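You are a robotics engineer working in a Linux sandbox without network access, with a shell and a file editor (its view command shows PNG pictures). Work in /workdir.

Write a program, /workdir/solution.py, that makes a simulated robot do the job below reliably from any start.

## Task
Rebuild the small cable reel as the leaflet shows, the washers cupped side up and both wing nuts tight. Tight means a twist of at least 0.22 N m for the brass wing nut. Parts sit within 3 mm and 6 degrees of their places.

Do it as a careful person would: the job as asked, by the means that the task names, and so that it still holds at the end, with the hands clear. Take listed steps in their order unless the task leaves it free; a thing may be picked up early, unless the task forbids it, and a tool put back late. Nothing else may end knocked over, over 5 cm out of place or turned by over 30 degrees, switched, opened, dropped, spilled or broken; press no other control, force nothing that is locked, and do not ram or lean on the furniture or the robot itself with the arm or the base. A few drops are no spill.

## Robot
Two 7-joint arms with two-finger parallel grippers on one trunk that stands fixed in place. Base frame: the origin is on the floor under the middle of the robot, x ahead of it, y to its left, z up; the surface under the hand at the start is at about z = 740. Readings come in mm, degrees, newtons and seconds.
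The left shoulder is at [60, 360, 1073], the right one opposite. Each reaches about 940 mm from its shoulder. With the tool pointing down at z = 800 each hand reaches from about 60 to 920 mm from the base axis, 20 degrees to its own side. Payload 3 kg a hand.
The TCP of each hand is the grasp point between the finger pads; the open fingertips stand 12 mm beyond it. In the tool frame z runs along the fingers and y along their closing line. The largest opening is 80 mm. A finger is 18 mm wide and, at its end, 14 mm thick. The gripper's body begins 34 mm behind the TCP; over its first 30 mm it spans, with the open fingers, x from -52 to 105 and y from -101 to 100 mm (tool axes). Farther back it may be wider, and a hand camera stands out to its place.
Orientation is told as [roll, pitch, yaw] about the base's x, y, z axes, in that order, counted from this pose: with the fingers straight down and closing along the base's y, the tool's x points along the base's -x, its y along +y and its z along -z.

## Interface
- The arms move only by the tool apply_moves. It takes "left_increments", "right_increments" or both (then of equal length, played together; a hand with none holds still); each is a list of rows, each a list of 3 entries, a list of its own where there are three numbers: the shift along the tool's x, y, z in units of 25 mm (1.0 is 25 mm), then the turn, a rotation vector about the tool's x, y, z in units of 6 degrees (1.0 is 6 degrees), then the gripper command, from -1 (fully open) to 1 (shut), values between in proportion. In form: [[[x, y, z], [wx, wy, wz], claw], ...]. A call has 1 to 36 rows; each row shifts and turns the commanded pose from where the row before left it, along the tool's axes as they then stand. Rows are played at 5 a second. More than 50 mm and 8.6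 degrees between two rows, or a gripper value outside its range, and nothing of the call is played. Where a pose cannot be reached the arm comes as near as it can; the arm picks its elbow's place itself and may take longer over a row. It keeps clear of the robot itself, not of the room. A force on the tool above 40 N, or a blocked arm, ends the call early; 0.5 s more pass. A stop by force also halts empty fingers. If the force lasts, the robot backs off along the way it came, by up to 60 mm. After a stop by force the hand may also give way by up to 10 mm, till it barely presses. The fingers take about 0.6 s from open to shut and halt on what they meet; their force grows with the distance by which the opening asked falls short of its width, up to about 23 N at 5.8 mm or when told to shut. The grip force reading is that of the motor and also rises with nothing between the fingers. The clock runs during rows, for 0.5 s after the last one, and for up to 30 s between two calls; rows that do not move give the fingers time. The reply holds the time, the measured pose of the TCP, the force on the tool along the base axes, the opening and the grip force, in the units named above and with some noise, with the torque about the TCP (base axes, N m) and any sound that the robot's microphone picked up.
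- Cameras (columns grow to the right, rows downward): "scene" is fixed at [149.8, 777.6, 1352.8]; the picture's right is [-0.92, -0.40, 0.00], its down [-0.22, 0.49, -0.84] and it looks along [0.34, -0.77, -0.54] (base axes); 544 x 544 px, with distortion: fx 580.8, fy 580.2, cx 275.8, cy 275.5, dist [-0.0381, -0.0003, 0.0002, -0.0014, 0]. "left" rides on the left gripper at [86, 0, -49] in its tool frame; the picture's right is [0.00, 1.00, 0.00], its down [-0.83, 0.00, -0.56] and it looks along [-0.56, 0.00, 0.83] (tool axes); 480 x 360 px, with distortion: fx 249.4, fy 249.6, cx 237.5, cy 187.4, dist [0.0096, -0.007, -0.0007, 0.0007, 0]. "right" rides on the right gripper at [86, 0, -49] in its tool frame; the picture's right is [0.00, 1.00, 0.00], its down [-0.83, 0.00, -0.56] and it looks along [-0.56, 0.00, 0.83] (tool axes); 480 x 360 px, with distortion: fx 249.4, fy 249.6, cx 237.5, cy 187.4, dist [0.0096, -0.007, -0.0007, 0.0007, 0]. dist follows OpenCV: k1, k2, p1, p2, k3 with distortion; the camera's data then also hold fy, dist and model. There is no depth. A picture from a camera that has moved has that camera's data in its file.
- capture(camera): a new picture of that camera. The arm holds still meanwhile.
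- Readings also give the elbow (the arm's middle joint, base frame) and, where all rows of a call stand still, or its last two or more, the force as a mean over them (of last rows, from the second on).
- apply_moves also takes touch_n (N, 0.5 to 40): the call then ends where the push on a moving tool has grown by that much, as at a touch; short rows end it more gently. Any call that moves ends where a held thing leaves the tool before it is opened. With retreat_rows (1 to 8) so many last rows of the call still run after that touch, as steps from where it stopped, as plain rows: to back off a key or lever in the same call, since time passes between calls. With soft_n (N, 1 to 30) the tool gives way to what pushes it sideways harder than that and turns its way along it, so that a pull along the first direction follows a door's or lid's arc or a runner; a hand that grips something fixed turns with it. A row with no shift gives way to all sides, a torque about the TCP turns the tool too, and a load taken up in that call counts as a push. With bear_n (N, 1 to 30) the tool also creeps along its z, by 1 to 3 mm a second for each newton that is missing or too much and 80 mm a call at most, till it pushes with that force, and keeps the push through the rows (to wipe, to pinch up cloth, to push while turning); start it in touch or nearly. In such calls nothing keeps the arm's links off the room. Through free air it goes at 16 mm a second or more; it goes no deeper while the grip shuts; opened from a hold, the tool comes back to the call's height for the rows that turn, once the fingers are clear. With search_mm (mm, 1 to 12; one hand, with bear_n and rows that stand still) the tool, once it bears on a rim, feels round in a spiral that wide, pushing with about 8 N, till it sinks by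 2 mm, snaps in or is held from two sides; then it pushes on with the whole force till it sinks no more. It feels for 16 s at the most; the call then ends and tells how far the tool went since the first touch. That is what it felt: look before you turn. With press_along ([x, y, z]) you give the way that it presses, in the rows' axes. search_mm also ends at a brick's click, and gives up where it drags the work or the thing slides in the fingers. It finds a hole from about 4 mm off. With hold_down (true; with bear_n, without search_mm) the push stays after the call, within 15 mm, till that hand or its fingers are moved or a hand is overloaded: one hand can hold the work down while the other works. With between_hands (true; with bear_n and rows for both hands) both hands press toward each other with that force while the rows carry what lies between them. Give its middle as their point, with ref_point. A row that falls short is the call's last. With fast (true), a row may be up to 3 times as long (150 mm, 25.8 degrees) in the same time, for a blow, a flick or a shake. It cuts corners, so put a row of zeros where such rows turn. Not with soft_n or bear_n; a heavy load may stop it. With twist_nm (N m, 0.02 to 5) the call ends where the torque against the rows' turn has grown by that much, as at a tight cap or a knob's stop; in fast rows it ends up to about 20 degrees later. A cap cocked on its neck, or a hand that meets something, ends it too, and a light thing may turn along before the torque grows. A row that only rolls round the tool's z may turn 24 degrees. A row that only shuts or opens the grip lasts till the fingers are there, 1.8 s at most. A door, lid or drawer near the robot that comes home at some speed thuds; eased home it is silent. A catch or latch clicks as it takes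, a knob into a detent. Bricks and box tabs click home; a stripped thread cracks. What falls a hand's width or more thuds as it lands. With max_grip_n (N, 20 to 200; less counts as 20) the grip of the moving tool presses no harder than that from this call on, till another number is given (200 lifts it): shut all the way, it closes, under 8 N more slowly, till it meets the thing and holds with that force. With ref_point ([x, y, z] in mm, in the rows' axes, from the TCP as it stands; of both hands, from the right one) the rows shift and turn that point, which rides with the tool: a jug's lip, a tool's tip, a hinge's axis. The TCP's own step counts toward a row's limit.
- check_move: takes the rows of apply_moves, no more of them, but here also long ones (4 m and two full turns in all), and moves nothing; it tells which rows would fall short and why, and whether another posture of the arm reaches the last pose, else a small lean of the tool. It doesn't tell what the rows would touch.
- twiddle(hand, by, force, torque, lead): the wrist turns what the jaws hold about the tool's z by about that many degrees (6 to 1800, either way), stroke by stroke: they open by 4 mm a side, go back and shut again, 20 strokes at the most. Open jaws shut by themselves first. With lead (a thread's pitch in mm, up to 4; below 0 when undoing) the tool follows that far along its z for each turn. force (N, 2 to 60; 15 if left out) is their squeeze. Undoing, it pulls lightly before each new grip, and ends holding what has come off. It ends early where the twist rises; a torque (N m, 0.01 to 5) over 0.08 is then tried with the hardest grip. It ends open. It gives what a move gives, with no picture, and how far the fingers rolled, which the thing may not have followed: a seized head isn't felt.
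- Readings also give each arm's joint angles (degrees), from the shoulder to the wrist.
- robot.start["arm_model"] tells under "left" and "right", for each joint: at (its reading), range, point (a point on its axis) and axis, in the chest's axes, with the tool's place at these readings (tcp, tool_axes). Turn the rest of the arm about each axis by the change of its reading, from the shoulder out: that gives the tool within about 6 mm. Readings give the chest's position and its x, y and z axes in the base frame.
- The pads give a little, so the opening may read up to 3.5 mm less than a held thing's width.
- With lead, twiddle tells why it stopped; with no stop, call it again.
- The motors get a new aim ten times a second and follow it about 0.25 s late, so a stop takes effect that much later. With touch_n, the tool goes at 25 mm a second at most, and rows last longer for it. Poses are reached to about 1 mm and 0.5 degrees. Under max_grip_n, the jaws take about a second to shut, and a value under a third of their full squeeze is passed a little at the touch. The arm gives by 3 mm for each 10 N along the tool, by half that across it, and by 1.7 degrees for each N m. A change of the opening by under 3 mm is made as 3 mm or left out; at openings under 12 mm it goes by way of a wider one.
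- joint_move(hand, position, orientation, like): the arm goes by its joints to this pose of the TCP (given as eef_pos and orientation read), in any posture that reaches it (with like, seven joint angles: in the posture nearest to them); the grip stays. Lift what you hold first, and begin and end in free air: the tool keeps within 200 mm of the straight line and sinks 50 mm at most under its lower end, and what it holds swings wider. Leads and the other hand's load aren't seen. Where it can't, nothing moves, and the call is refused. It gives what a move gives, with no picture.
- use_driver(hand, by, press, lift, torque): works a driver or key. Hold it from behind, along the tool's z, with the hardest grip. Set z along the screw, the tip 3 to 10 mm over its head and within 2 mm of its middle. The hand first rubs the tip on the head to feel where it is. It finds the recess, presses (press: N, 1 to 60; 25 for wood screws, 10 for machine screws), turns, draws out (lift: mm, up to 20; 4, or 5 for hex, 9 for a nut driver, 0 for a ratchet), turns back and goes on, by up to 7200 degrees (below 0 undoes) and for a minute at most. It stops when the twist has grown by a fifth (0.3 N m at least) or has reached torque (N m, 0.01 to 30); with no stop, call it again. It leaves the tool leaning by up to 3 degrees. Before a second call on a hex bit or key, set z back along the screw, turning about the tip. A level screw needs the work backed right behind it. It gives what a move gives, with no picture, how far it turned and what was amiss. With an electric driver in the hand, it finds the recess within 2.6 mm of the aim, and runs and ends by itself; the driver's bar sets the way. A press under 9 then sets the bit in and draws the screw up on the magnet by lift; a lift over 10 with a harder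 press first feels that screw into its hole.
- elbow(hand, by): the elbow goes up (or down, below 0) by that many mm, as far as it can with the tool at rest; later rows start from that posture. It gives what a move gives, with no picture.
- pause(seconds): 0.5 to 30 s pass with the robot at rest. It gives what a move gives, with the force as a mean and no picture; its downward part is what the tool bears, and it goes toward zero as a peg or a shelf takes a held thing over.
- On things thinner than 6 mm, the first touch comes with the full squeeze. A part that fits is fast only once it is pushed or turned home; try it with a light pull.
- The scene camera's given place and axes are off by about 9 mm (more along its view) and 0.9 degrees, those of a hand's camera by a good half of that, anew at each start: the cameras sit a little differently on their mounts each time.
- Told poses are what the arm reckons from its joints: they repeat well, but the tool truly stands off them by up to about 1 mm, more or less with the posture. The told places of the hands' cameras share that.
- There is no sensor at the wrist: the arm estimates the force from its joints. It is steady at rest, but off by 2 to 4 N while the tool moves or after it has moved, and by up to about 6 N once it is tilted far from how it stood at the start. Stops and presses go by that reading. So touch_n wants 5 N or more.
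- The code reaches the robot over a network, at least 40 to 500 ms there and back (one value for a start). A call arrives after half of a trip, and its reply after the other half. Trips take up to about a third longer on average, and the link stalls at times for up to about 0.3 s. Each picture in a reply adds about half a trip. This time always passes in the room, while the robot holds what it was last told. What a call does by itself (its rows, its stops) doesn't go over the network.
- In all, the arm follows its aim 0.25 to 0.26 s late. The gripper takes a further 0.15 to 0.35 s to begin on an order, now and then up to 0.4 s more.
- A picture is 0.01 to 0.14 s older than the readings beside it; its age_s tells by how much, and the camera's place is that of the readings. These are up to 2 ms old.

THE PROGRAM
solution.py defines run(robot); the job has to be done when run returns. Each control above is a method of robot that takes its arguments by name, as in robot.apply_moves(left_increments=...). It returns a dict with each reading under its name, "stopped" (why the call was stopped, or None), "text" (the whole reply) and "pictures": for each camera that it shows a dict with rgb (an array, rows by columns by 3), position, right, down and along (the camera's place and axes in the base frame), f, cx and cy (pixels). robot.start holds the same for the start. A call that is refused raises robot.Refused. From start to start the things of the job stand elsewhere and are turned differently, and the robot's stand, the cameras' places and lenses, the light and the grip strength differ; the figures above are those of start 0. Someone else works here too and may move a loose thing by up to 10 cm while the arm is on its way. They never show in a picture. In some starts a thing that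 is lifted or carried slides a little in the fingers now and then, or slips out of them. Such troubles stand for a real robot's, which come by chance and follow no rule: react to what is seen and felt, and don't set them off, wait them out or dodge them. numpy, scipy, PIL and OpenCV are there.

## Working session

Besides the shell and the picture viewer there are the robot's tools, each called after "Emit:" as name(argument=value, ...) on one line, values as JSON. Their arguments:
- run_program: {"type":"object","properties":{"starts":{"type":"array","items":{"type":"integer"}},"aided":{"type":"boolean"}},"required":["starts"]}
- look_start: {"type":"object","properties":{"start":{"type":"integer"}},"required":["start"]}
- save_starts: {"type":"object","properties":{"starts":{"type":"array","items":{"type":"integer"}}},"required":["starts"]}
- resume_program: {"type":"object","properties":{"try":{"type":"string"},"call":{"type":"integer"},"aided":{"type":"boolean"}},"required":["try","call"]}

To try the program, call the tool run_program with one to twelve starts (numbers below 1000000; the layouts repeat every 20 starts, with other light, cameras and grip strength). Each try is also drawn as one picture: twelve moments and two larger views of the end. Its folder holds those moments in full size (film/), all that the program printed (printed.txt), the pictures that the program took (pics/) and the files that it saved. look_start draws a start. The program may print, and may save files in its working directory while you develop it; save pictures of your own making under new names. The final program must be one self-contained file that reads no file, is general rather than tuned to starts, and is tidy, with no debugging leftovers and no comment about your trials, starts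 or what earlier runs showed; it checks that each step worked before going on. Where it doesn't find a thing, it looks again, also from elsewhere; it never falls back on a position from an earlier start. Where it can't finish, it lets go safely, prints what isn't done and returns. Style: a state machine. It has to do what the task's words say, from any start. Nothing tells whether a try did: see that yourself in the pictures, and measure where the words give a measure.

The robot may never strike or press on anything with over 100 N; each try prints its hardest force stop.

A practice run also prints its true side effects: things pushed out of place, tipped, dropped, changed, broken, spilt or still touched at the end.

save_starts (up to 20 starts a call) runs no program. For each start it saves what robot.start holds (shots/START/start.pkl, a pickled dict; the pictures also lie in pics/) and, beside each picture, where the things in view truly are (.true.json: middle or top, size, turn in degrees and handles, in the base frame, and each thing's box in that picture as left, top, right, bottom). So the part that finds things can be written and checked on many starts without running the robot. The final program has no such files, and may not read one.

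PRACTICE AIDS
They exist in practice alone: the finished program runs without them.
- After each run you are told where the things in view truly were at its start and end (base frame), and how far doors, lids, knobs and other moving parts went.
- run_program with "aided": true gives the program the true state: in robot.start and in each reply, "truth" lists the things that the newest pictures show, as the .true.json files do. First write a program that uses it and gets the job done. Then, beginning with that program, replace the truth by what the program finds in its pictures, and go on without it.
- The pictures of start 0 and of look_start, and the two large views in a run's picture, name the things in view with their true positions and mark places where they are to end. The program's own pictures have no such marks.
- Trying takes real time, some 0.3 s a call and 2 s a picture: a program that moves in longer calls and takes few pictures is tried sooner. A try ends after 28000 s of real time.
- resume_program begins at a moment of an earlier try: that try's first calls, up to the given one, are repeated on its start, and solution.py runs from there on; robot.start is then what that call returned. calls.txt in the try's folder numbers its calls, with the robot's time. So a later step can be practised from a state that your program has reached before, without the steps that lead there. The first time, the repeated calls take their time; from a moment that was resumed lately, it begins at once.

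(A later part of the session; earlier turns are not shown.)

```bash
cd /workdir && wc -l src/*.py dev/* && cat src/a_motion.py
```

```text
  278 src/a_motion.py
  280 src/b_vision.py
  277 src/c_parts.py
  452 src/d_job.py
   55 dev/base.py
    5 dev/build.sh
   14 dev/crop.py
   27 dev/e1.py
   36 dev/e2.py
   26 dev/e3.py
   20 dev/e4.py
   25 dev/g1.py
   57 dev/hooks.py
    1 dev/k.py
    3 dev/lg.sh
   11 dev/main.py
   14 dev/mont.py
   38 dev/n1.py
   34 dev/off.py
   23 dev/p1.py
   28 dev/r1.py
   15 dev/r2.py
   21 dev/t1.py
    7 dev/t2.py
   13 dev/t3.py
    7 dev/t4.py
   12 dev/t5.py
   77 dev/vis.py
   17 dev/vm.py
    8 dev/w1.py
   17 dev/x.py
 1898 total
"""Rebuilds the small cable reel: six staves, top flange, two washers, two wing nuts."""
import itertools
import math

import cv2
import numpy as np
from scipy.ndimage import map_coordinates
from scipy.optimize import least_squares
from scipy.spatial.transform import Rotation

UP = np.array([0.0, 0.0, 1.0])
TOOL_DOWN = np.diag([-1.0, 1.0, -1.0])
CAMERA_PLACE = np.array([86.0, 0.0, -49.0])
CAMERA_AXIS = np.array([-0.562, 0.0, 0.827])
CAMERA_SLANT = 34.2
SHOULDER = {"left": np.array([60.0, 360.0, 1073.0]), "right": np.array([60.0, -360.0, 1073.0])}
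FINGERTIP = 12.0
WRIST_BEHIND, WRIST_ASIDE, EASY_STRETCH = 207.0, 88.0, 690.0


class Trouble(Exception):
    """A step did not work out."""


def vec(*values):
    return np.array(values, float)


def norm(v):
    return float(np.linalg.norm(v))


def wrap(angle, period=360.0):
    return (angle + period / 2) % period - period / 2


def heading(v):
    return math.degrees(math.atan2(v[1], v[0]))


def toward(angle):
    return vec(math.cos(math.radians(angle)), math.sin(math.radians(angle)), 0.0)


def turn(roll=0.0, pitch=0.0, yaw=0.0):
    return Rotation.from_euler("xyz", [roll, pitch, yaw], degrees=True).as_matrix()


def spin(rotvec):
    return Rotation.from_rotvec(rotvec, degrees=True).as_matrix()


def rotvec_of(matrix):
    return Rotation.from_matrix(matrix).as_rotvec(degrees=True)


def tool_axes(angles):
    return turn(*angles) @ TOOL_DOWN


def angles_of(axes, near_yaw):
    angles = Rotation.from_matrix(axes @ TOOL_DOWN).as_euler("xyz", degrees=True)
    angles[2] = near_yaw + wrap(angles[2] - near_yaw)
    return angles


def at_height(p, z):
    return vec(p[0], p[1], z)


def off_segment(p, a, b):
    """How far p is from the line between a and b."""
    part = np.clip((p - a) @ (b - a) / ((b - a) @ (b - a)), 0.0, 1.0)
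    return norm(p - a - part * (b - a))


class Link:
    """The robot and its newest readings."""

    def __init__(self, robot):
        self.robot = robot
        self.reading = dict(robot.start)
        self.stopped = None
        self.text = ""

    def call(self, name, **arguments):
        reply = getattr(self.robot, name)(**arguments)
        self.reading.update(reply)
        self.stopped, self.text = reply["stopped"], reply["text"]
        return reply


class Hand:
    """One arm. Keeps the commanded pose; its yaw counts on past a full turn, as the wrist does."""

    def __init__(self, link, side):
        self.link, self.side = link, side
        self.camera_fix = np.zeros(6)
        self.angles = np.zeros(3)
        self.claw = -1.0
        self.angles[2] = self.wrist_yaw()
        self.sync()
        self.mount = self.tool.inverse() @ camera_pose(link.reading["pictures"][side])

    def read(self, name):
        return np.array(self.link.reading[f"{self.side}_{name}"], float)

    @property
    def gap(self):
        return float(self.read("finger_gap"))

    @property
    def true_pos(self):
        return self.read("eef_pos")

    @property
    def true_axes(self):
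        return tool_axes(self.read("orientation"))

    @property
    def tool(self):
        return Pose(self.true_pos, self.true_axes)

    @property
    def aim(self):
        return Pose(self.pos, self.axes)

    @property
    def axes(self):
        return tool_axes(self.angles)

    def bearing(self, p):
        return heading(np.asarray(p) - SHOULDER[self.side])

    def wrist_yaw(self):
        sign = 1 if self.side == "left" else -1
        return self.bearing(self.true_pos) + sign * self.read("joint angles")[6]

    def easy_yaw(self, p):
        """The yaw at which the wrist is in the middle of its range, with the tool at p."""
        return self.bearing(p) + (-45.0 if self.side == "left" else 45.0)

    def pick_yaw(self, p, yaw, period=180.0):
        middle = self.easy_yaw(p)
        return middle + wrap(yaw - middle, period)

    def stretch(self, pose):
        """How far the wrist is from the shoulder with the tool in this pose."""
        along = pose.axes[:, 2]
        arm = pose.pos - WRIST_BEHIND * along - SHOULDER[self.side]
        aside = arm - (arm @ along) * along
        return norm(arm - WRIST_ASIDE * aside / max(norm(aside), 1e-6))

    def angles_for(self, pose):
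        return angles_of(pose.axes, self.easy_yaw(pose.pos))

    def strain(self, *poses):
        """How awkward the worst of these tool poses is; above 100 it is hardly in reach."""
        costs = []
        for pose in poses:
            twist = abs(self.angles_for(pose)[2] - self.easy_yaw(pose.pos))
            costs.append(2.5 * max(0.0, self.stretch(pose) - 665.0) + 0.02 * twist + 10.0 * max(0.0, twist - 143.0))
        return max(costs)

    def sync(self):
        self.pos = self.true_pos
        self.angles = angles_of(self.true_axes, self.angles[2])

    def row_to(self, pos, angles):
        """The row that leads to this pose, which becomes the commanded one."""
        axes = self.axes
        row = [list(axes.T @ (pos - self.pos) / 25.0), list(rotvec_of(axes.T @ tool_axes(angles)) / 6.0), self.claw]
        self.pos, self.angles = np.array(pos, float), np.array(angles, float)
        return row

    def rows_to(self, pos=None, angles=None, step=40.0, count=None):
        p0, a0 = self.pos, self.angles
        shift = np.zeros(3) if pos is None else np.asarray(pos, float) - p0
        swing = np.zeros(3) if angles is None else np.asarray(angles, float) - a0
        if count is None:
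            count = max(1, math.ceil(norm(shift) / step), math.ceil(norm(swing) / 8.0))
        return [self.row_to(p0 + shift * k / count, a0 + swing * k / count) for k in range(1, count + 1)]

    def still(self, count=1):
        return [[[0.0, 0.0, 0.0], [0.0, 0.0, 0.0], self.claw] for _ in range(count)]

    def play(self, rows, **options):
        """Plays the rows; True if all of them ran and were reached."""
        for first in range(0, len(rows), 36):
            self.link.call("apply_moves", **{f"{self.side}_increments": rows[first:first + 36]}, **options)
            if self.link.stopped or "out of reach" in self.link.text:
                self.angles[2] = self.wrist_yaw()
                self.sync()
                return False
        return True

    def rows_through(self, poses, step=40.0):
        return [row for pose in poses for row in self.rows_to(pose.pos, self.angles_for(pose), step)]

    def go(self, *poses, step=40.0):
        """Goes through free air by way of these poses."""
        if not self.play(self.rows_through(poses, step) + self.still(2)):
            raise Trouble(f"the {self.side} hand did not get through: {self.link.stopped or 'out of reach'}")

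    def led(self, pose):
        """The pose to ask for so as to get to this one, if the arm goes on lagging as it does now."""
        return Pose(pose.pos + self.pos - self.true_pos, self.axes @ self.true_axes.T @ pose.axes)

    def steer(self, pose, step=10.0):
        self.go(self.led(pose), step=step)

    def feel(self, pose, step=4.0, force=8.0):
        """Goes slowly to the pose; False if it meets something on the way."""
        return self.play(self.rows_through([self.led(pose)], step), touch_n=force)

    def travel(self, pose, height):
        """Goes up to the height, across, and down to the pose."""
        way = [self.aim.at(height)] if self.pos[2] < height - 5 else []
        way += [self.drawn_in(pose.at(height))] if pose.pos[2] < height - 5 else []
        self.go(*way, pose)

    def drawn_in(self, pose):
        """The pose, shifted toward the shoulder if it is too far away."""
        while self.stretch(pose) > EASY_STRETCH:
            pose = pose.shifted(-5.0 * toward(self.bearing(pose.pos)))
        return pose

    def set_gap(self, gap):
        self.claw = float(np.clip(1.0 - gap / 40.0, -1.0, 1.0))

    def open_to(self, gap):
        self.set_gap(gap)
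        self.play(self.still())

    def look(self):
        picture = self.link.call("capture", camera=self.side)["pictures"][self.side]
        return View(picture, self)

    def look_at(self, target, distance, yaw, slant, height=None):
        """Takes a picture of the target from that far, slanting that much from straight down."""
        axes = tool_axes((0.0, CAMERA_SLANT - slant, yaw))
        pose = self.drawn_in(Pose(target - axes @ (distance * CAMERA_AXIS + CAMERA_PLACE), axes))
        self.travel(pose, pose.pos[2] if height is None else height)
        return self.look()


class Pair:
    """Both open hands at opposite sides of a flange's rim; they move as if the flange were between them."""

    def __init__(self, hands, grips, flange):
        self.hands, self.grips = hands, grips
        self.link = hands[0].link
        self.aim, self.spread = flange, 0.0

    def tools(self, flange, spread):
        return [flange @ grip.shifted(spread * toward(heading(grip.pos))) for grip in self.grips]

    def carry(self, *flanges, spread=None, step=15.0, **options):
        """True if the hands got there."""
        rows = {hand: [] for hand in self.hands}
        for flange in flanges:
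            shift, swing = flange.pos - self.aim.pos, wrap(flange.yaw - self.aim.yaw)
            widen = 0.0 if spread is None else spread - self.spread
            count = max(1, math.ceil(max(norm(shift), abs(widen), 3.0 * abs(swing)) / step))
            for part in np.arange(1, count + 1) / count:
                between = Pose(self.aim.pos + part * shift, yaw=self.aim.yaw + part * swing)
                for hand, tool in zip(self.hands, self.tools(between, self.spread + part * widen)):
                    rows[hand].append(hand.row_to(tool.pos, angles_of(tool.axes, hand.angles[2])))
            self.aim, self.spread = flange, self.spread + widen
        for hand in self.hands:
            rows[hand] += hand.still(2)
        for first in range(0, len(rows[self.hands[0]]), 36):
            self.link.call("apply_moves", **{f"{hand.side}_increments": rows[hand][first:first + 36] for hand in self.hands}, **options)
            if self.link.stopped or "out of reach" in self.link.text:
                for hand in self.hands:
                    hand.sync()
                return False
        return True
```

```bash
cd /workdir && cat src/b_vision.py
```

```text
# ---------------------------------------------------------------- seeing

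class Pose:
    """Place and axes of a thing."""

    def __init__(self, pos, axes=None, yaw=0.0):
        self.pos = np.array(pos, float)
        self.axes = turn(yaw=yaw) if axes is None else np.array(axes, float)

    @property
    def yaw(self):
        return heading(self.axes[:, 0])

    @property
    def tilt(self):
        return math.degrees(math.acos(min(1.0, max(-1.0, self.axes[2, 2]))))

    def out(self, points):
        return np.asarray(points, float) @ self.axes.T + self.pos

    def into(self, points):
        return (np.asarray(points, float) - self.pos) @ self.axes

    def __matmul__(self, other):
        return Pose(self.out(other.pos), self.axes @ other.axes)

    def inverse(self):
        return Pose(-self.pos @ self.axes, self.axes.T)

    def shifted(self, shift):
        return Pose(self.pos + shift, self.axes)

    def raised(self, rise):
        return self.shifted(rise * UP)

    def at(self, height):
        return Pose(at_height(self.pos, height), self.axes)

    def turned(self, yaw):
        """Turned about its own z."""
        return Pose(self.pos, self.axes @ turn(yaw=yaw))

    def nudged(self, step):
        """Shifted and turned along its own axes."""
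        return Pose(self.out(step[:3]), self.axes @ spin(step[3:6]))


def camera_pose(picture):
    u, _, vt = np.linalg.svd(np.array([picture["right"], picture["down"], picture["along"]], float).T)
    return Pose(picture["position"], u @ vt)


def block(pose, low, high):
    """A box that hides what is behind it."""
    return pose, np.array(low, float), np.array(high, float)


class View:
    """A picture of a hand's camera, and how the room maps into it."""

    def __init__(self, picture, hand):
        self.hand = hand
        self.rgb = cv2.GaussianBlur(np.asarray(picture["rgb"], np.float32), (0, 0), 0.6)
        self.log = np.log(self.rgb + 6.0)
        self.tool = Pose(hand.true_pos, camera_pose(picture).axes @ hand.mount.axes.T)
        self.told = self.tool @ hand.mount
        self.focal = vec(picture["f"], picture.get("fy", picture["f"]))
        self.centre = vec(picture["cx"], picture["cy"])
        self.dist = np.array(picture.get("dist", np.zeros(5)), float)
        self.fingers = []
        for sign in (1, -1):
            for x, near, far, z0, z1 in ((10.5, -1.5, 15.5, -13.5, 13.5), (12.5, 0.0, 29.0, -60.0, -9.0)):
                y0, y1 = sorted((sign * (hand.gap / 2 + near), sign * (hand.gap / 2 + far)))
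                self.fingers.append(block(self.tool, (-x, y0, z0), (x, y1, z1)))

    @property
    def camera(self):
        return self.told.nudged(self.hand.camera_fix)

    def project(self, points, camera=None):
        q = (camera or self.camera).into(points)
        depth = np.maximum(q[..., 2], 1e-3)
        x, y = np.clip(q[..., 0] / depth, -2, 2), np.clip(q[..., 1] / depth, -2, 2)
        k1, k2, p1, p2, k3 = self.dist
        r = np.minimum(x * x + y * y, 2.0)
        radial = 1 + r * (k1 + r * (k2 + r * k3))
        return np.stack([x * radial + 2 * p1 * x * y + p2 * (r + 2 * x * x),
                         y * radial + p1 * (r + 2 * y * y) + 2 * p2 * x * y], -1) * self.focal + self.centre

    def ray(self, pixel):
        lens = np.array([[self.focal[0], 0, self.centre[0]], [0, self.focal[1], self.centre[1]], [0, 0, 1]])
        flat = cv2.undistortPoints(np.asarray(pixel, float).reshape(1, 1, 2), lens, self.dist).ravel()
        return self.camera.axes @ np.r_[flat, 1.0] / math.hypot(norm(flat), 1.0)

    def on_level(self, pixel, z):
        eye, ray = self.camera.pos, self.ray(pixel)
        return eye + ray * (z - eye[2]) / min(ray[2], -1e-3)

    def sees(self, points, blocks=()):
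        """Which of the points are in the picture and behind neither a finger nor one of the blocks."""
        camera = self.camera
        pixels = self.project(points, camera)
        rows, columns = self.rgb.shape[:2]
        seen = np.all((pixels > 4) & (pixels < (columns - 5, rows - 5)), -1) & (camera.into(points)[..., 2] > 10)
        for pose, low, high in (*self.fingers, *blocks):
            eye = pose.into(camera.pos)
            ray = pose.into(points) - eye
            ray = np.where(np.abs(ray) < 1e-6, 1e-6, ray)
            a, b = (low - eye) / ray, (high - eye) / ray
            enter, leave = np.minimum(a, b).max(-1), np.maximum(a, b).min(-1)
            seen &= ~((enter < leave) & (enter < 1.0) & (leave > 0.0))
        return seen

    def sample(self, image, points):
        return pick_pixels(image, self.project(points))

    def plan(self, image, middle, half, cell):
        """The image as seen from straight above at the height of middle: values, where they hold, and their places."""
        ticks = np.arange(-half, half + cell / 2, cell)
        x, y = np.meshgrid(middle[0] + ticks, middle[1] + ticks, indexing="ij")
        points = np.stack([x, y, np.full_like(x, middle[2])], -1)
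        return self.sample(image, points), self.sees(points), points

    @property
    def blue(self):
        return self.log[..., 2]

    @property
    def brassiness(self):
        return self.log[..., 1] - self.log[..., 2]

    @property
    def greyness(self):
        return self.log[..., 2] - self.log[..., 0]

    @property
    def yellowness(self):
        return self.log[..., 1] - 0.55 * self.log[..., 0] - 0.45 * self.log[..., 2]


def crossing(sightings):
    """The point nearest to the rays of these (view, pixel) pairs."""
    across = [np.eye(3) - np.outer(view.ray(pixel), view.ray(pixel)) for view, pixel in sightings]
    return np.linalg.solve(sum(across), sum(a @ view.camera.pos for a, (view, _) in zip(across, sightings)))


def pick_pixels(image, pixels):
    return map_coordinates(image, [pixels[..., 1], pixels[..., 0]], order=1, mode="nearest")


def segment(a, b, bright, spacing=3.0, margin=1.5):
    """Rows of an outline: point, direction of the edge, direction of its brighter side."""
    a, b = np.array(a, float), np.array(b, float)
    length = norm(b - a)
    along = (b - a) / length
    steps = np.linspace(margin, length - margin, max(2, round(length / spacing)))
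    return np.c_[a + steps[:, None] * along, np.tile(np.r_[along, bright], (len(steps), 1))]


def circle(middle, radius, count, bright_outside):
    angles = np.arange(count) * 2 * np.pi / count
    out = np.stack([np.cos(angles), np.sin(angles), 0 * angles], 1)
    return np.c_[np.asarray(middle, float) + radius * out, np.cross(UP, out), out if bright_outside else -out]


def rectangle(pose, half_x, half_y, bright_outside, spacing=3.0):
    sign = 1 if bright_outside else -1
    sides = [segment((k * half_x, -half_y, 0), (k * half_x, half_y, 0), (k * sign, 0, 0), spacing, 2.5) for k in (-1, 1)]
    sides += [segment((-half_x, k * half_y, 0), (half_x, k * half_y, 0), (0, k * sign, 0), spacing, 2.5) for k in (-1, 1)]
    return placed(np.vstack(sides), pose)


def placed(outline, pose):
    return np.c_[pose.out(outline[:, :3]), outline[:, 3:6] @ pose.axes.T, outline[:, 6:] @ pose.axes.T]


def find_edges(view, image, outline, reach, either_way=False):
    """Looks across each piece of the outline for its edge; gives pixels, normals and which were found."""
    points = outline[:, :3]
    pixels = view.project(points)
    along = view.project(points + outline[:, 3:6]) - pixels
    along /= np.maximum(np.linalg.norm(along, axis=1, keepdims=True), 1e-9)
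    normal = np.stack([-along[:, 1], along[:, 0]], 1)
    normal *= np.sign((normal * (view.project(points + outline[:, 6:]) - pixels)).sum(1))[:, None]
    offsets = np.arange(-reach - 1.25, reach + 1.26, 0.25)
    line = pixels[:, None] + offsets[None, :, None] * normal[:, None]
    profile = sum(pick_pixels(image, line + k * along[:, None]) for k in (-1, 0, 1)) / 3
    slope, offsets = (profile[:, 8:] - profile[:, :-8]) / 2.0, offsets[4:-4]
    if either_way:
        slope = np.abs(slope)
    peak = (slope[:, 1:-1] >= slope[:, :-2]) & (slope[:, 1:-1] >= slope[:, 2:])
    best = 1 + (peak * slope[:, 1:-1] * np.exp(-0.5 * (offsets[1:-1] / reach) ** 2)).argmax(1)
    index = np.arange(len(points))
    before, top, after = slope[index, best - 1], slope[index, best], slope[index, best + 1]
    fine = np.clip(0.5 * (before - after) / np.minimum(before - 2 * top + after, -1e-9), -1, 1)
    found = peak[index, best - 1] & (top > 0.025 * np.median(profile, 1).clip(20.0))
    return pixels + (offsets[best] + 0.25 * fine)[:, None] * normal, normal, found


class Model:
    """The edges of a thing that a camera at a given place can see, and the colour plane that shows them."""
    either_way = False

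    def plane(self, view):
        return view.rgb[..., 1]

    def outline(self, eye):
        raise NotImplementedError


def fit(model, views, pose, freedom, reaches=(6, 3, 2, 1.5), blocks=(), camera_freedom=None):
    """Moves the pose till the model's edges lie on those in the views; gives it with the share of edges that match.

    freedom tells how far the pose may be off along and about its own axes (0: not at all).
    With camera_freedom the place of the camera on its hand is corrected too.
    """
    hand = views[0].hand
    spread = np.r_[freedom, np.zeros(6) if camera_freedom is None else camera_freedom].astype(float)
    free = spread > 0
    state = np.r_[np.zeros(6), hand.camera_fix]
    share = 0.0
    for reach in reaches:
        now, sightings, expected = pose.nudged(state), [], 0
        for view in views:
            outline = model.outline(now.into(view.camera.pos))
            outline = outline[view.sees(now.out(outline[:, :3]), blocks)]
            pixels, normals, found = find_edges(view, model.plane(view), placed(outline, now), reach, model.either_way)
            sightings.append((view, outline[found, :3], pixels[found], normals[found]))
            expected += len(outline)
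        if sum(len(s[1]) for s in sightings) < 12:
            return pose, 0.0

        def misses(values):
            trial = state.copy()
            trial[free] = values
            there = pose.nudged(trial)
            return np.concatenate([((view.project(there.out(points), view.told.nudged(trial[6:])) - pixels) * normals).sum(1)
                                   for view, points, pixels, normals in sightings])

        soft = max(0.3, reach / 4)
        for _ in range(4):
            values = state[free]
            miss = misses(values)
            slopes = np.stack([(misses(values + 0.01 * unit) - miss) / 0.01 for unit in np.eye(len(values))], 1)
            weight = 1 / (1 + (miss / soft) ** 2) / (2.5 * soft) ** 2
            state[free] -= np.linalg.solve(slopes.T @ (slopes * weight[:, None]) + np.diag(spread[free] ** -2.0),
                                           slopes.T @ (weight * miss) + values / spread[free] ** 2)
        hand.camera_fix = state[6:].copy()
        share = float((np.abs(misses(state[free])) < 0.8).sum() / expected)
    return pose.nudged(state), share


def match(values, valid, inner, outer):
    """For each cell of a plan, the mean under the inner mask less the mean under the outer one."""
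    weight = valid.astype(np.float32)
    means = []
    for mask in (inner, outer):
        kernel = mask.astype(np.float32) / mask.sum()
        cover = cv2.filter2D(weight, -1, kernel, borderType=cv2.BORDER_CONSTANT)
        total = cv2.filter2D(values.astype(np.float32) * weight, -1, kernel, borderType=cv2.BORDER_CONSTANT)
        means.append(np.where(cover > 0.5, total / np.maximum(cover, 1e-3), np.nan))
    return np.nan_to_num(means[0] - means[1], nan=-1.0)


def peaks(score, count, radius):
    score, found = score.copy(), []
    for _ in range(count):
        i, j = np.unravel_index(score.argmax(), score.shape)
        if score[i, j] <= 0:
            break
        found.append((i, j))
        score[max(0, i - radius):i + radius + 1, max(0, j - radius):j + radius + 1] = -1
    return found


def cell_grid(half, cell):
    ticks = np.arange(-round(half / cell), round(half / cell) + 1) * cell
    return np.meshgrid(ticks, ticks, indexing="ij")
```

```bash
cd /workdir && cat src/c_parts.py
```

```text
# ---------------------------------------------------------------- the parts (mm)

TABLE = 740.0
BOARD_HEIGHT = 9.0
FLANGE_RADIUS, FLANGE_THICKNESS = 100.0, 12.0
SLOT_CIRCLE, BOLT_OFFSET = 58.0, 34.0
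BASE_HEIGHT = 17.0
STAND_HEIGHT = 44.0
BOLT_LENGTH = 109.0
STAVE_BODY, STAVE_WIDTH, STAVE_THICKNESS = 80.0, 46.0, 12.0
TENON_LENGTH, TENON_WIDTH = 11.0, 28.0
WASHER_RADIUS, WASHER_HEIGHT = 18.0, 5.0
RACK_HEIGHT = 12.0
RACK_PLACES = [(x, y) for x in (-60.0, 60.0) for y in (-68.0, 0.0, 68.0)]

LYING_FLAT = (15, 15, 0, 0, 0, 10)


def slot_pose(flange, number):
    """Slot 0 lies behind a bolt; x points outward."""
    return flange @ Pose(SLOT_CIRCLE * toward(60.0 * number), yaw=60.0 * number)


def bolt_pose(flange, number):
    return flange @ Pose(BOLT_OFFSET * toward(180.0 * number))


def bolt_blocks(base):
    return [block(bolt_pose(base, k), (-5, -5, 0), (5, 5, BOLT_LENGTH + 1)) for k in (0, 1)]


def stave_blocks(stave):
    return [block(stave, (-7.5, -24.5, -1), (7.5, 24.5, STAVE_BODY + 1)),
            block(stave, (-7.5, -15.5, -TENON_LENGTH - 1), (7.5, 15.5, STAVE_BODY + TENON_LENGTH + 1))]


class Flange(Model):
    """Origin in the middle of the upper face, x along the bolts."""

    def __init__(self, slots=range(6), holes=False):
        edges = [circle((0, 0, 0), 10.7, 14, True)]
        edges += [rectangle(slot_pose(Pose((0, 0, 0)), k), 6.35, 14.3, True) for k in slots]
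        edges += [circle((k * BOLT_OFFSET, 0, 0), 4.4, 8, True) for k in (-1, 1) if holes]
        self.openings = np.vstack(edges)
        self.rim = circle((0, 0, 0), FLANGE_RADIUS - 0.3, 100, False)

    def plane(self, view):
        return view.rgb[..., 2]

    def outline(self, eye):
        rim = self.rim.copy()
        wall_seen = (rim[:, :2] @ eye[:2] / FLANGE_RADIUS - FLANGE_RADIUS) / max(eye[2], 1.0)
        rim[wall_seen > 0, 2] = -FLANGE_THICKNESS
        return np.vstack([self.openings, rim[(wall_seen <= 0) | (wall_seen > 0.25)]])


def slot_contrast(view, pose):
    """How much darker the six slots are than the wood between them."""
    ring = np.array([turn(yaw=30.0 * k) @ (SLOT_CIRCLE, y, 0) for k in range(12) for y in (-8, 0, 8)])
    light = view.sample(view.blue, pose.out(ring)).reshape(6, 2, 3).mean(2)
    return float(np.mean(light[:, 1] - light[:, 0]))


def find_flange(view, middle, half=420.0, blocks=()):
    """A flange whose face lies at the height of middle; its yaw is known up to 60 degrees."""
    cell = 4.0
    values, valid, points = view.plan(view.greyness, middle, half, cell)
    radius = np.hypot(*cell_grid(125.0, cell))
    score = match(values, valid, (radius > 70) & (radius < 95), (radius > 107) & (radius < 125))
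    best, best_share = None, 0.55
    for i, j in peaks(score, 4, 15):
        guesses = [Pose(points[i, j] + (x, y, 0), yaw=yaw) for x in (-6, 0, 6) for y in (-6, 0, 6) for yaw in range(0, 60, 6)]
        guess = max(guesses, key=lambda pose: slot_contrast(view, pose))
        pose, share = fit(Flange(), [view], guess, (15, 15, 3, 0, 0, 10), (7, 4, 2, 1.5), blocks)
        if share > best_share and abs(pose.pos[2] - middle[2]) < 18:
            best, best_share = pose, share
    return best


def along_bolts(views, flange):
    """The flange's pose, turned by whole slots so that x runs through its two bolts."""
    def contrast(pose):
        total = []
        for view in views:
            for k in (0, 1):
                shank = bolt_pose(pose, k).out(np.outer(np.linspace(3, BOLT_LENGTH - 5, 30), UP))
                side = np.cross(UP, shank[0] - view.camera.pos)
                side *= 7.0 / max(norm(side), 1e-6)
                left, middle, right = (np.stack([view.sample(view.log[..., c], shank + s * side) for c in range(3)], 1) for s in (-1, 0, 1))
                total.append(np.median(np.minimum(np.abs(middle - left).max(1), np.abs(middle - right).max(1))))
        return np.mean(total)
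    return max((flange @ Pose((0, 0, 0), yaw=yaw) for yaw in (0, 60, -60)), key=contrast)


def along_holes(views, flange):
    """The flange's pose, turned by whole slots so that x runs through its two bolt holes."""
    def light(pose):
        return sum(view.sample(view.blue, np.array([bolt_pose(pose, k).pos for k in (0, 1)])).sum() for view in views)
    return min((flange @ Pose((0, 0, 0), yaw=yaw) for yaw in (0, 60, -60)), key=light)


class Board(Model):
    """Origin in the middle of the upper face, x along the long side."""

    def outline(self, eye):
        edges = rectangle(Pose((0, 0, 0)), 150.0, 110.0, False, 8.0)
        return edges


def find_boards(view, middle, half=420.0):
    """Rough poses of what looks like a board, the best first."""
    cell = 5.0
    values, valid, points = view.plan(view.yellowness, middle, half, cell)
    values = np.clip((values - np.median(values[valid])) / 0.05, 0.0, 1.0).astype(np.float32) * valid
    values = cv2.morphologyEx(cv2.medianBlur(values, 3), cv2.MORPH_CLOSE, np.ones((11, 11)))
    x, y = cell_grid(215.0, cell)
    yaws = np.arange(-90.0, 90.0, 4.0)
    scores = []
    for yaw in yaws:
        c, s, _ = toward(yaw)
        outside = np.maximum(np.abs(c * x + s * y) - 150.0, np.abs(c * y - s * x) - 110.0)
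        scores.append(match(values, valid, outside < -2, (outside > 2) & (outside < 24)))
    scores = np.array(scores)
    return [Pose(points[i, j], yaw=yaws[scores[:, i, j].argmax()]) for i, j in peaks(scores.max(0), 3, 25)]


def rack_poses(board):
    return [board @ Pose((x, y, RACK_HEIGHT)) for x, y in RACK_PLACES]


class Stave(Model):
    """Origin between the lower shoulders, x through the thickness, y along the width."""

    def __init__(self, sunk):
        self.sunk = sunk

    def outline(self, eye):
        half, wide, narrow = STAVE_THICKNESS / 2, STAVE_WIDTH / 2 - 0.15, TENON_WIDTH / 2 - 0.15
        near = half if eye[0] > 0 else -half
        low, high = 2.0 - TENON_LENGTH, STAVE_BODY + TENON_LENGTH - 2.0
        edges = []
        for side in (-1, 1):
            out = (0, side, 0)
            for y, z0, z1 in ((wide, 0, STAVE_BODY), (narrow, STAVE_BODY + 4, high), (narrow, low, 0)):
                if z0 < 0 and self.sunk:
                    continue
                x = -near if side * eye[1] > y else near
                edges.append(segment((x, side * y, z0), (x, side * y, z1), out, 2.5))
            edges.append(segment((near, side * narrow, 0), (near, side * wide, 0), -UP, 2.0))
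            edges.append(segment((-near, side * (narrow + 2), STAVE_BODY), (-near, side * wide, STAVE_BODY), UP, 2.5))
        if not self.sunk:
            edges.append(segment((near, -narrow, low), (near, narrow, low), -UP, 2.0, 2.5))
        return np.vstack(edges)


def find_stave_board(view, middle, full, half=300.0):
    """The board on which staves stand in the places with these numbers."""
    for guess in find_boards(view, middle, half):
        for board in (guess, guess.turned(180)):
            blocks = [b for k in full for b in stave_blocks(rack_poses(board)[k])]
            board, share = fit(Board(), [view], board, LYING_FLAT, (8, 4, 2, 1.5), blocks)
            staves = [fit(Stave(True), [view], rack_poses(board)[k], (2, 2, 0, 0, 0, 2), (2, 1.5))[1] for k in full]
            if share > 0.5 and np.median(staves) > 0.45:
                return board
    return None


class Washer(Model):
    """Origin in the middle of the rim, z out of the hollow."""

    def __init__(self):
        self.rim = circle((0, 0, 0), WASHER_RADIUS, 48, False)

    def plane(self, view):
        return view.rgb[..., 2] - view.rgb[..., 0] + 80.0

    def outline(self, eye):
        return self.rim


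def find_washers(view, middle, half, blocks=()):
    """Poses of the washers that lie level at about the height of middle."""
    cell = 2.0
    values, valid, points = view.plan(view.greyness, middle, half, cell)
    radius = np.hypot(*cell_grid(28.0, cell))
    score = match(values, valid, (radius > 7) & (radius < 15), (radius > 21) & (radius < 28))
    washers = []
    for i, j in peaks(score - 0.12, 6, 12):
        washer, share = fit(Washer(), [view], Pose(points[i, j]), (5, 5, 3, 0, 0, 0), (4, 2, 1.5), blocks)
        if share > 0.7 and abs(washer.pos[2] - middle[2]) < 15:
            washers.append(washer)
    return washers


# A wing nut's origin is the middle of its foot; x runs along the wings and z along the bore.
WING_OUTLINE = [(7.0, 3.5), (9.3, 3.4), (14.4, 6.1), (19.3, 13.0), (18.8, 18.7), (16.0, 20.6), (11.1, 19.7), (6.5, 12.3)]
NUT_PARTS = [np.vstack([circle((0, 0, 0), 8.1, 16, True), circle((0, 0, 11.2), 7.0, 16, True)])[:, :3]]
NUT_PARTS += [np.array([(side * x, y, z) for x, z in WING_OUTLINE for y in (-1.65, 1.65)]) for side in (-1, 1)]
NUT_MIDDLE = vec(0, 0, 10.0)
NUT_SPAN, WING_TIP_HEIGHT = 38.6, 16.0


def brass_patches(view, least=25):
    """For each patch of brass colour: its middle pixel and its mask."""
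    mask = (view.brassiness > 0.6) & (view.rgb[..., 0] > 1.05 * view.rgb[..., 1]) & (view.rgb[..., 1] > 25)
    mask = cv2.morphologyEx(mask.astype(np.uint8), cv2.MORPH_CLOSE, np.ones((5, 5)))
    count, labels, stats, middles = cv2.connectedComponentsWithStats(mask)
    return [(middles[k], labels == k) for k in range(1, count) if stats[k, cv2.CC_STAT_AREA] >= least]


class Silhouette:
    """The patch of brass that a view shows nearest to a point, to be compared with a wing nut in some pose."""

    def __init__(self, view, point, within):
        self.view = view
        scale = view.focal[0] / norm(point - view.camera.pos)
        expected = view.project(point)
        patches = [patch for patch in brass_patches(view, 60 * scale ** 2) if norm(patch[0] - expected) < within * scale]
        if not patches:
            raise Trouble("the wing nut is not where it was")
        self.middle, mask = min(patches, key=lambda patch: norm(patch[0] - expected))
        self.size = 2 * round(30 * scale)
        self.corner = np.round(self.middle).astype(int) - self.size // 2
        near = cv2.dilate(mask.astype(np.uint8), np.ones((5, 5)))
        self.brass = self.window(np.clip((view.brassiness - 0.45) / 0.3, 0, 1) * near)
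        self.valid = self.window(np.ones(mask.shape))

    def window(self, image):
        shift = np.float32([[1, 0, -self.corner[0]], [0, 1, -self.corner[1]]])
        return cv2.warpAffine(image.astype(np.float32), shift, (self.size, self.size))

    def difference(self, nut):
        fine = 3
        drawing = np.zeros((fine * self.size, fine * self.size), np.uint8)
        for part in NUT_PARTS:
            pixels = (self.view.project(nut.out(part)) - self.corner + 0.5) * fine - 0.5
            cv2.fillConvexPoly(drawing, cv2.convexHull(np.round(16 * pixels).astype(np.int32)), 255, cv2.LINE_AA, 4)
        drawing = cv2.resize(drawing, (self.size, self.size), interpolation=cv2.INTER_AREA).astype(np.float32) / 255
        return ((cv2.GaussianBlur(drawing, (0, 0), 1.0) - self.brass) * self.valid).ravel()


def nut_misfit(silhouettes, nut):
    return sum((s.difference(nut) ** 2).sum() for s in silhouettes) / sum(s.brass.sum() for s in silhouettes)


def fit_nut(silhouettes, nut, freedom, rounds=10):
    """Moves the nut about its middle till it covers the silhouettes; gives its pose and the share of them that is missed."""
    spread = np.array(freedom, float)
    middle, step = nut @ Pose(NUT_MIDDLE), np.zeros(6)

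    def posed(values):
        return middle.nudged(values) @ Pose(-NUT_MIDDLE)

    def misses(values):
        return np.concatenate([s.difference(posed(values)) for s in silhouettes])

    probes = np.diag([0.3, 0.3, 0.3, 1.5, 1.5, 1.5])
    for _ in range(rounds):
        slopes = np.stack([(misses(step + probe) - misses(step - probe)) / (2 * probe.sum()) for probe in probes], 1)
        step -= np.linalg.solve(slopes.T @ slopes + np.diag(2.0 / spread ** 2), slopes.T @ misses(step) + 2.0 * step / spread ** 2)
    return posed(step), nut_misfit(silhouettes, posed(step))


def find_nut(views, point):
    """The pose of the wing nut near the point, standing or lying, from views of it from two sides."""
    silhouettes = [Silhouette(view, point, 25.0) for view in views]
    middle = crossing([(s.view, s.middle) for s in silhouettes])
    postures = [turn(yaw=yaw) for yaw in range(0, 180, 15)]
    postures += [turn(90, 0, yaw) @ turn(yaw=roll) for yaw in range(0, 360, 15) for roll in (-25, 0, 25)]
    guesses = sorted((Pose(middle, axes) @ Pose(-NUT_MIDDLE) for axes in postures), key=lambda nut: nut_misfit(silhouettes, nut))
    nut, misfit = min((fit_nut(silhouettes, guess, (9, 9, 9, 30, 30, 30)) for guess in guesses[:3]), key=lambda result: result[1])
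    dbg("  nut found", nut.out(NUT_MIDDLE), nut.tilt, nut.yaw, nut.axes[2, 0], misfit)
    if misfit > 0.2:
        raise Trouble("the brass thing does not look like a wing nut")
    return nut
```

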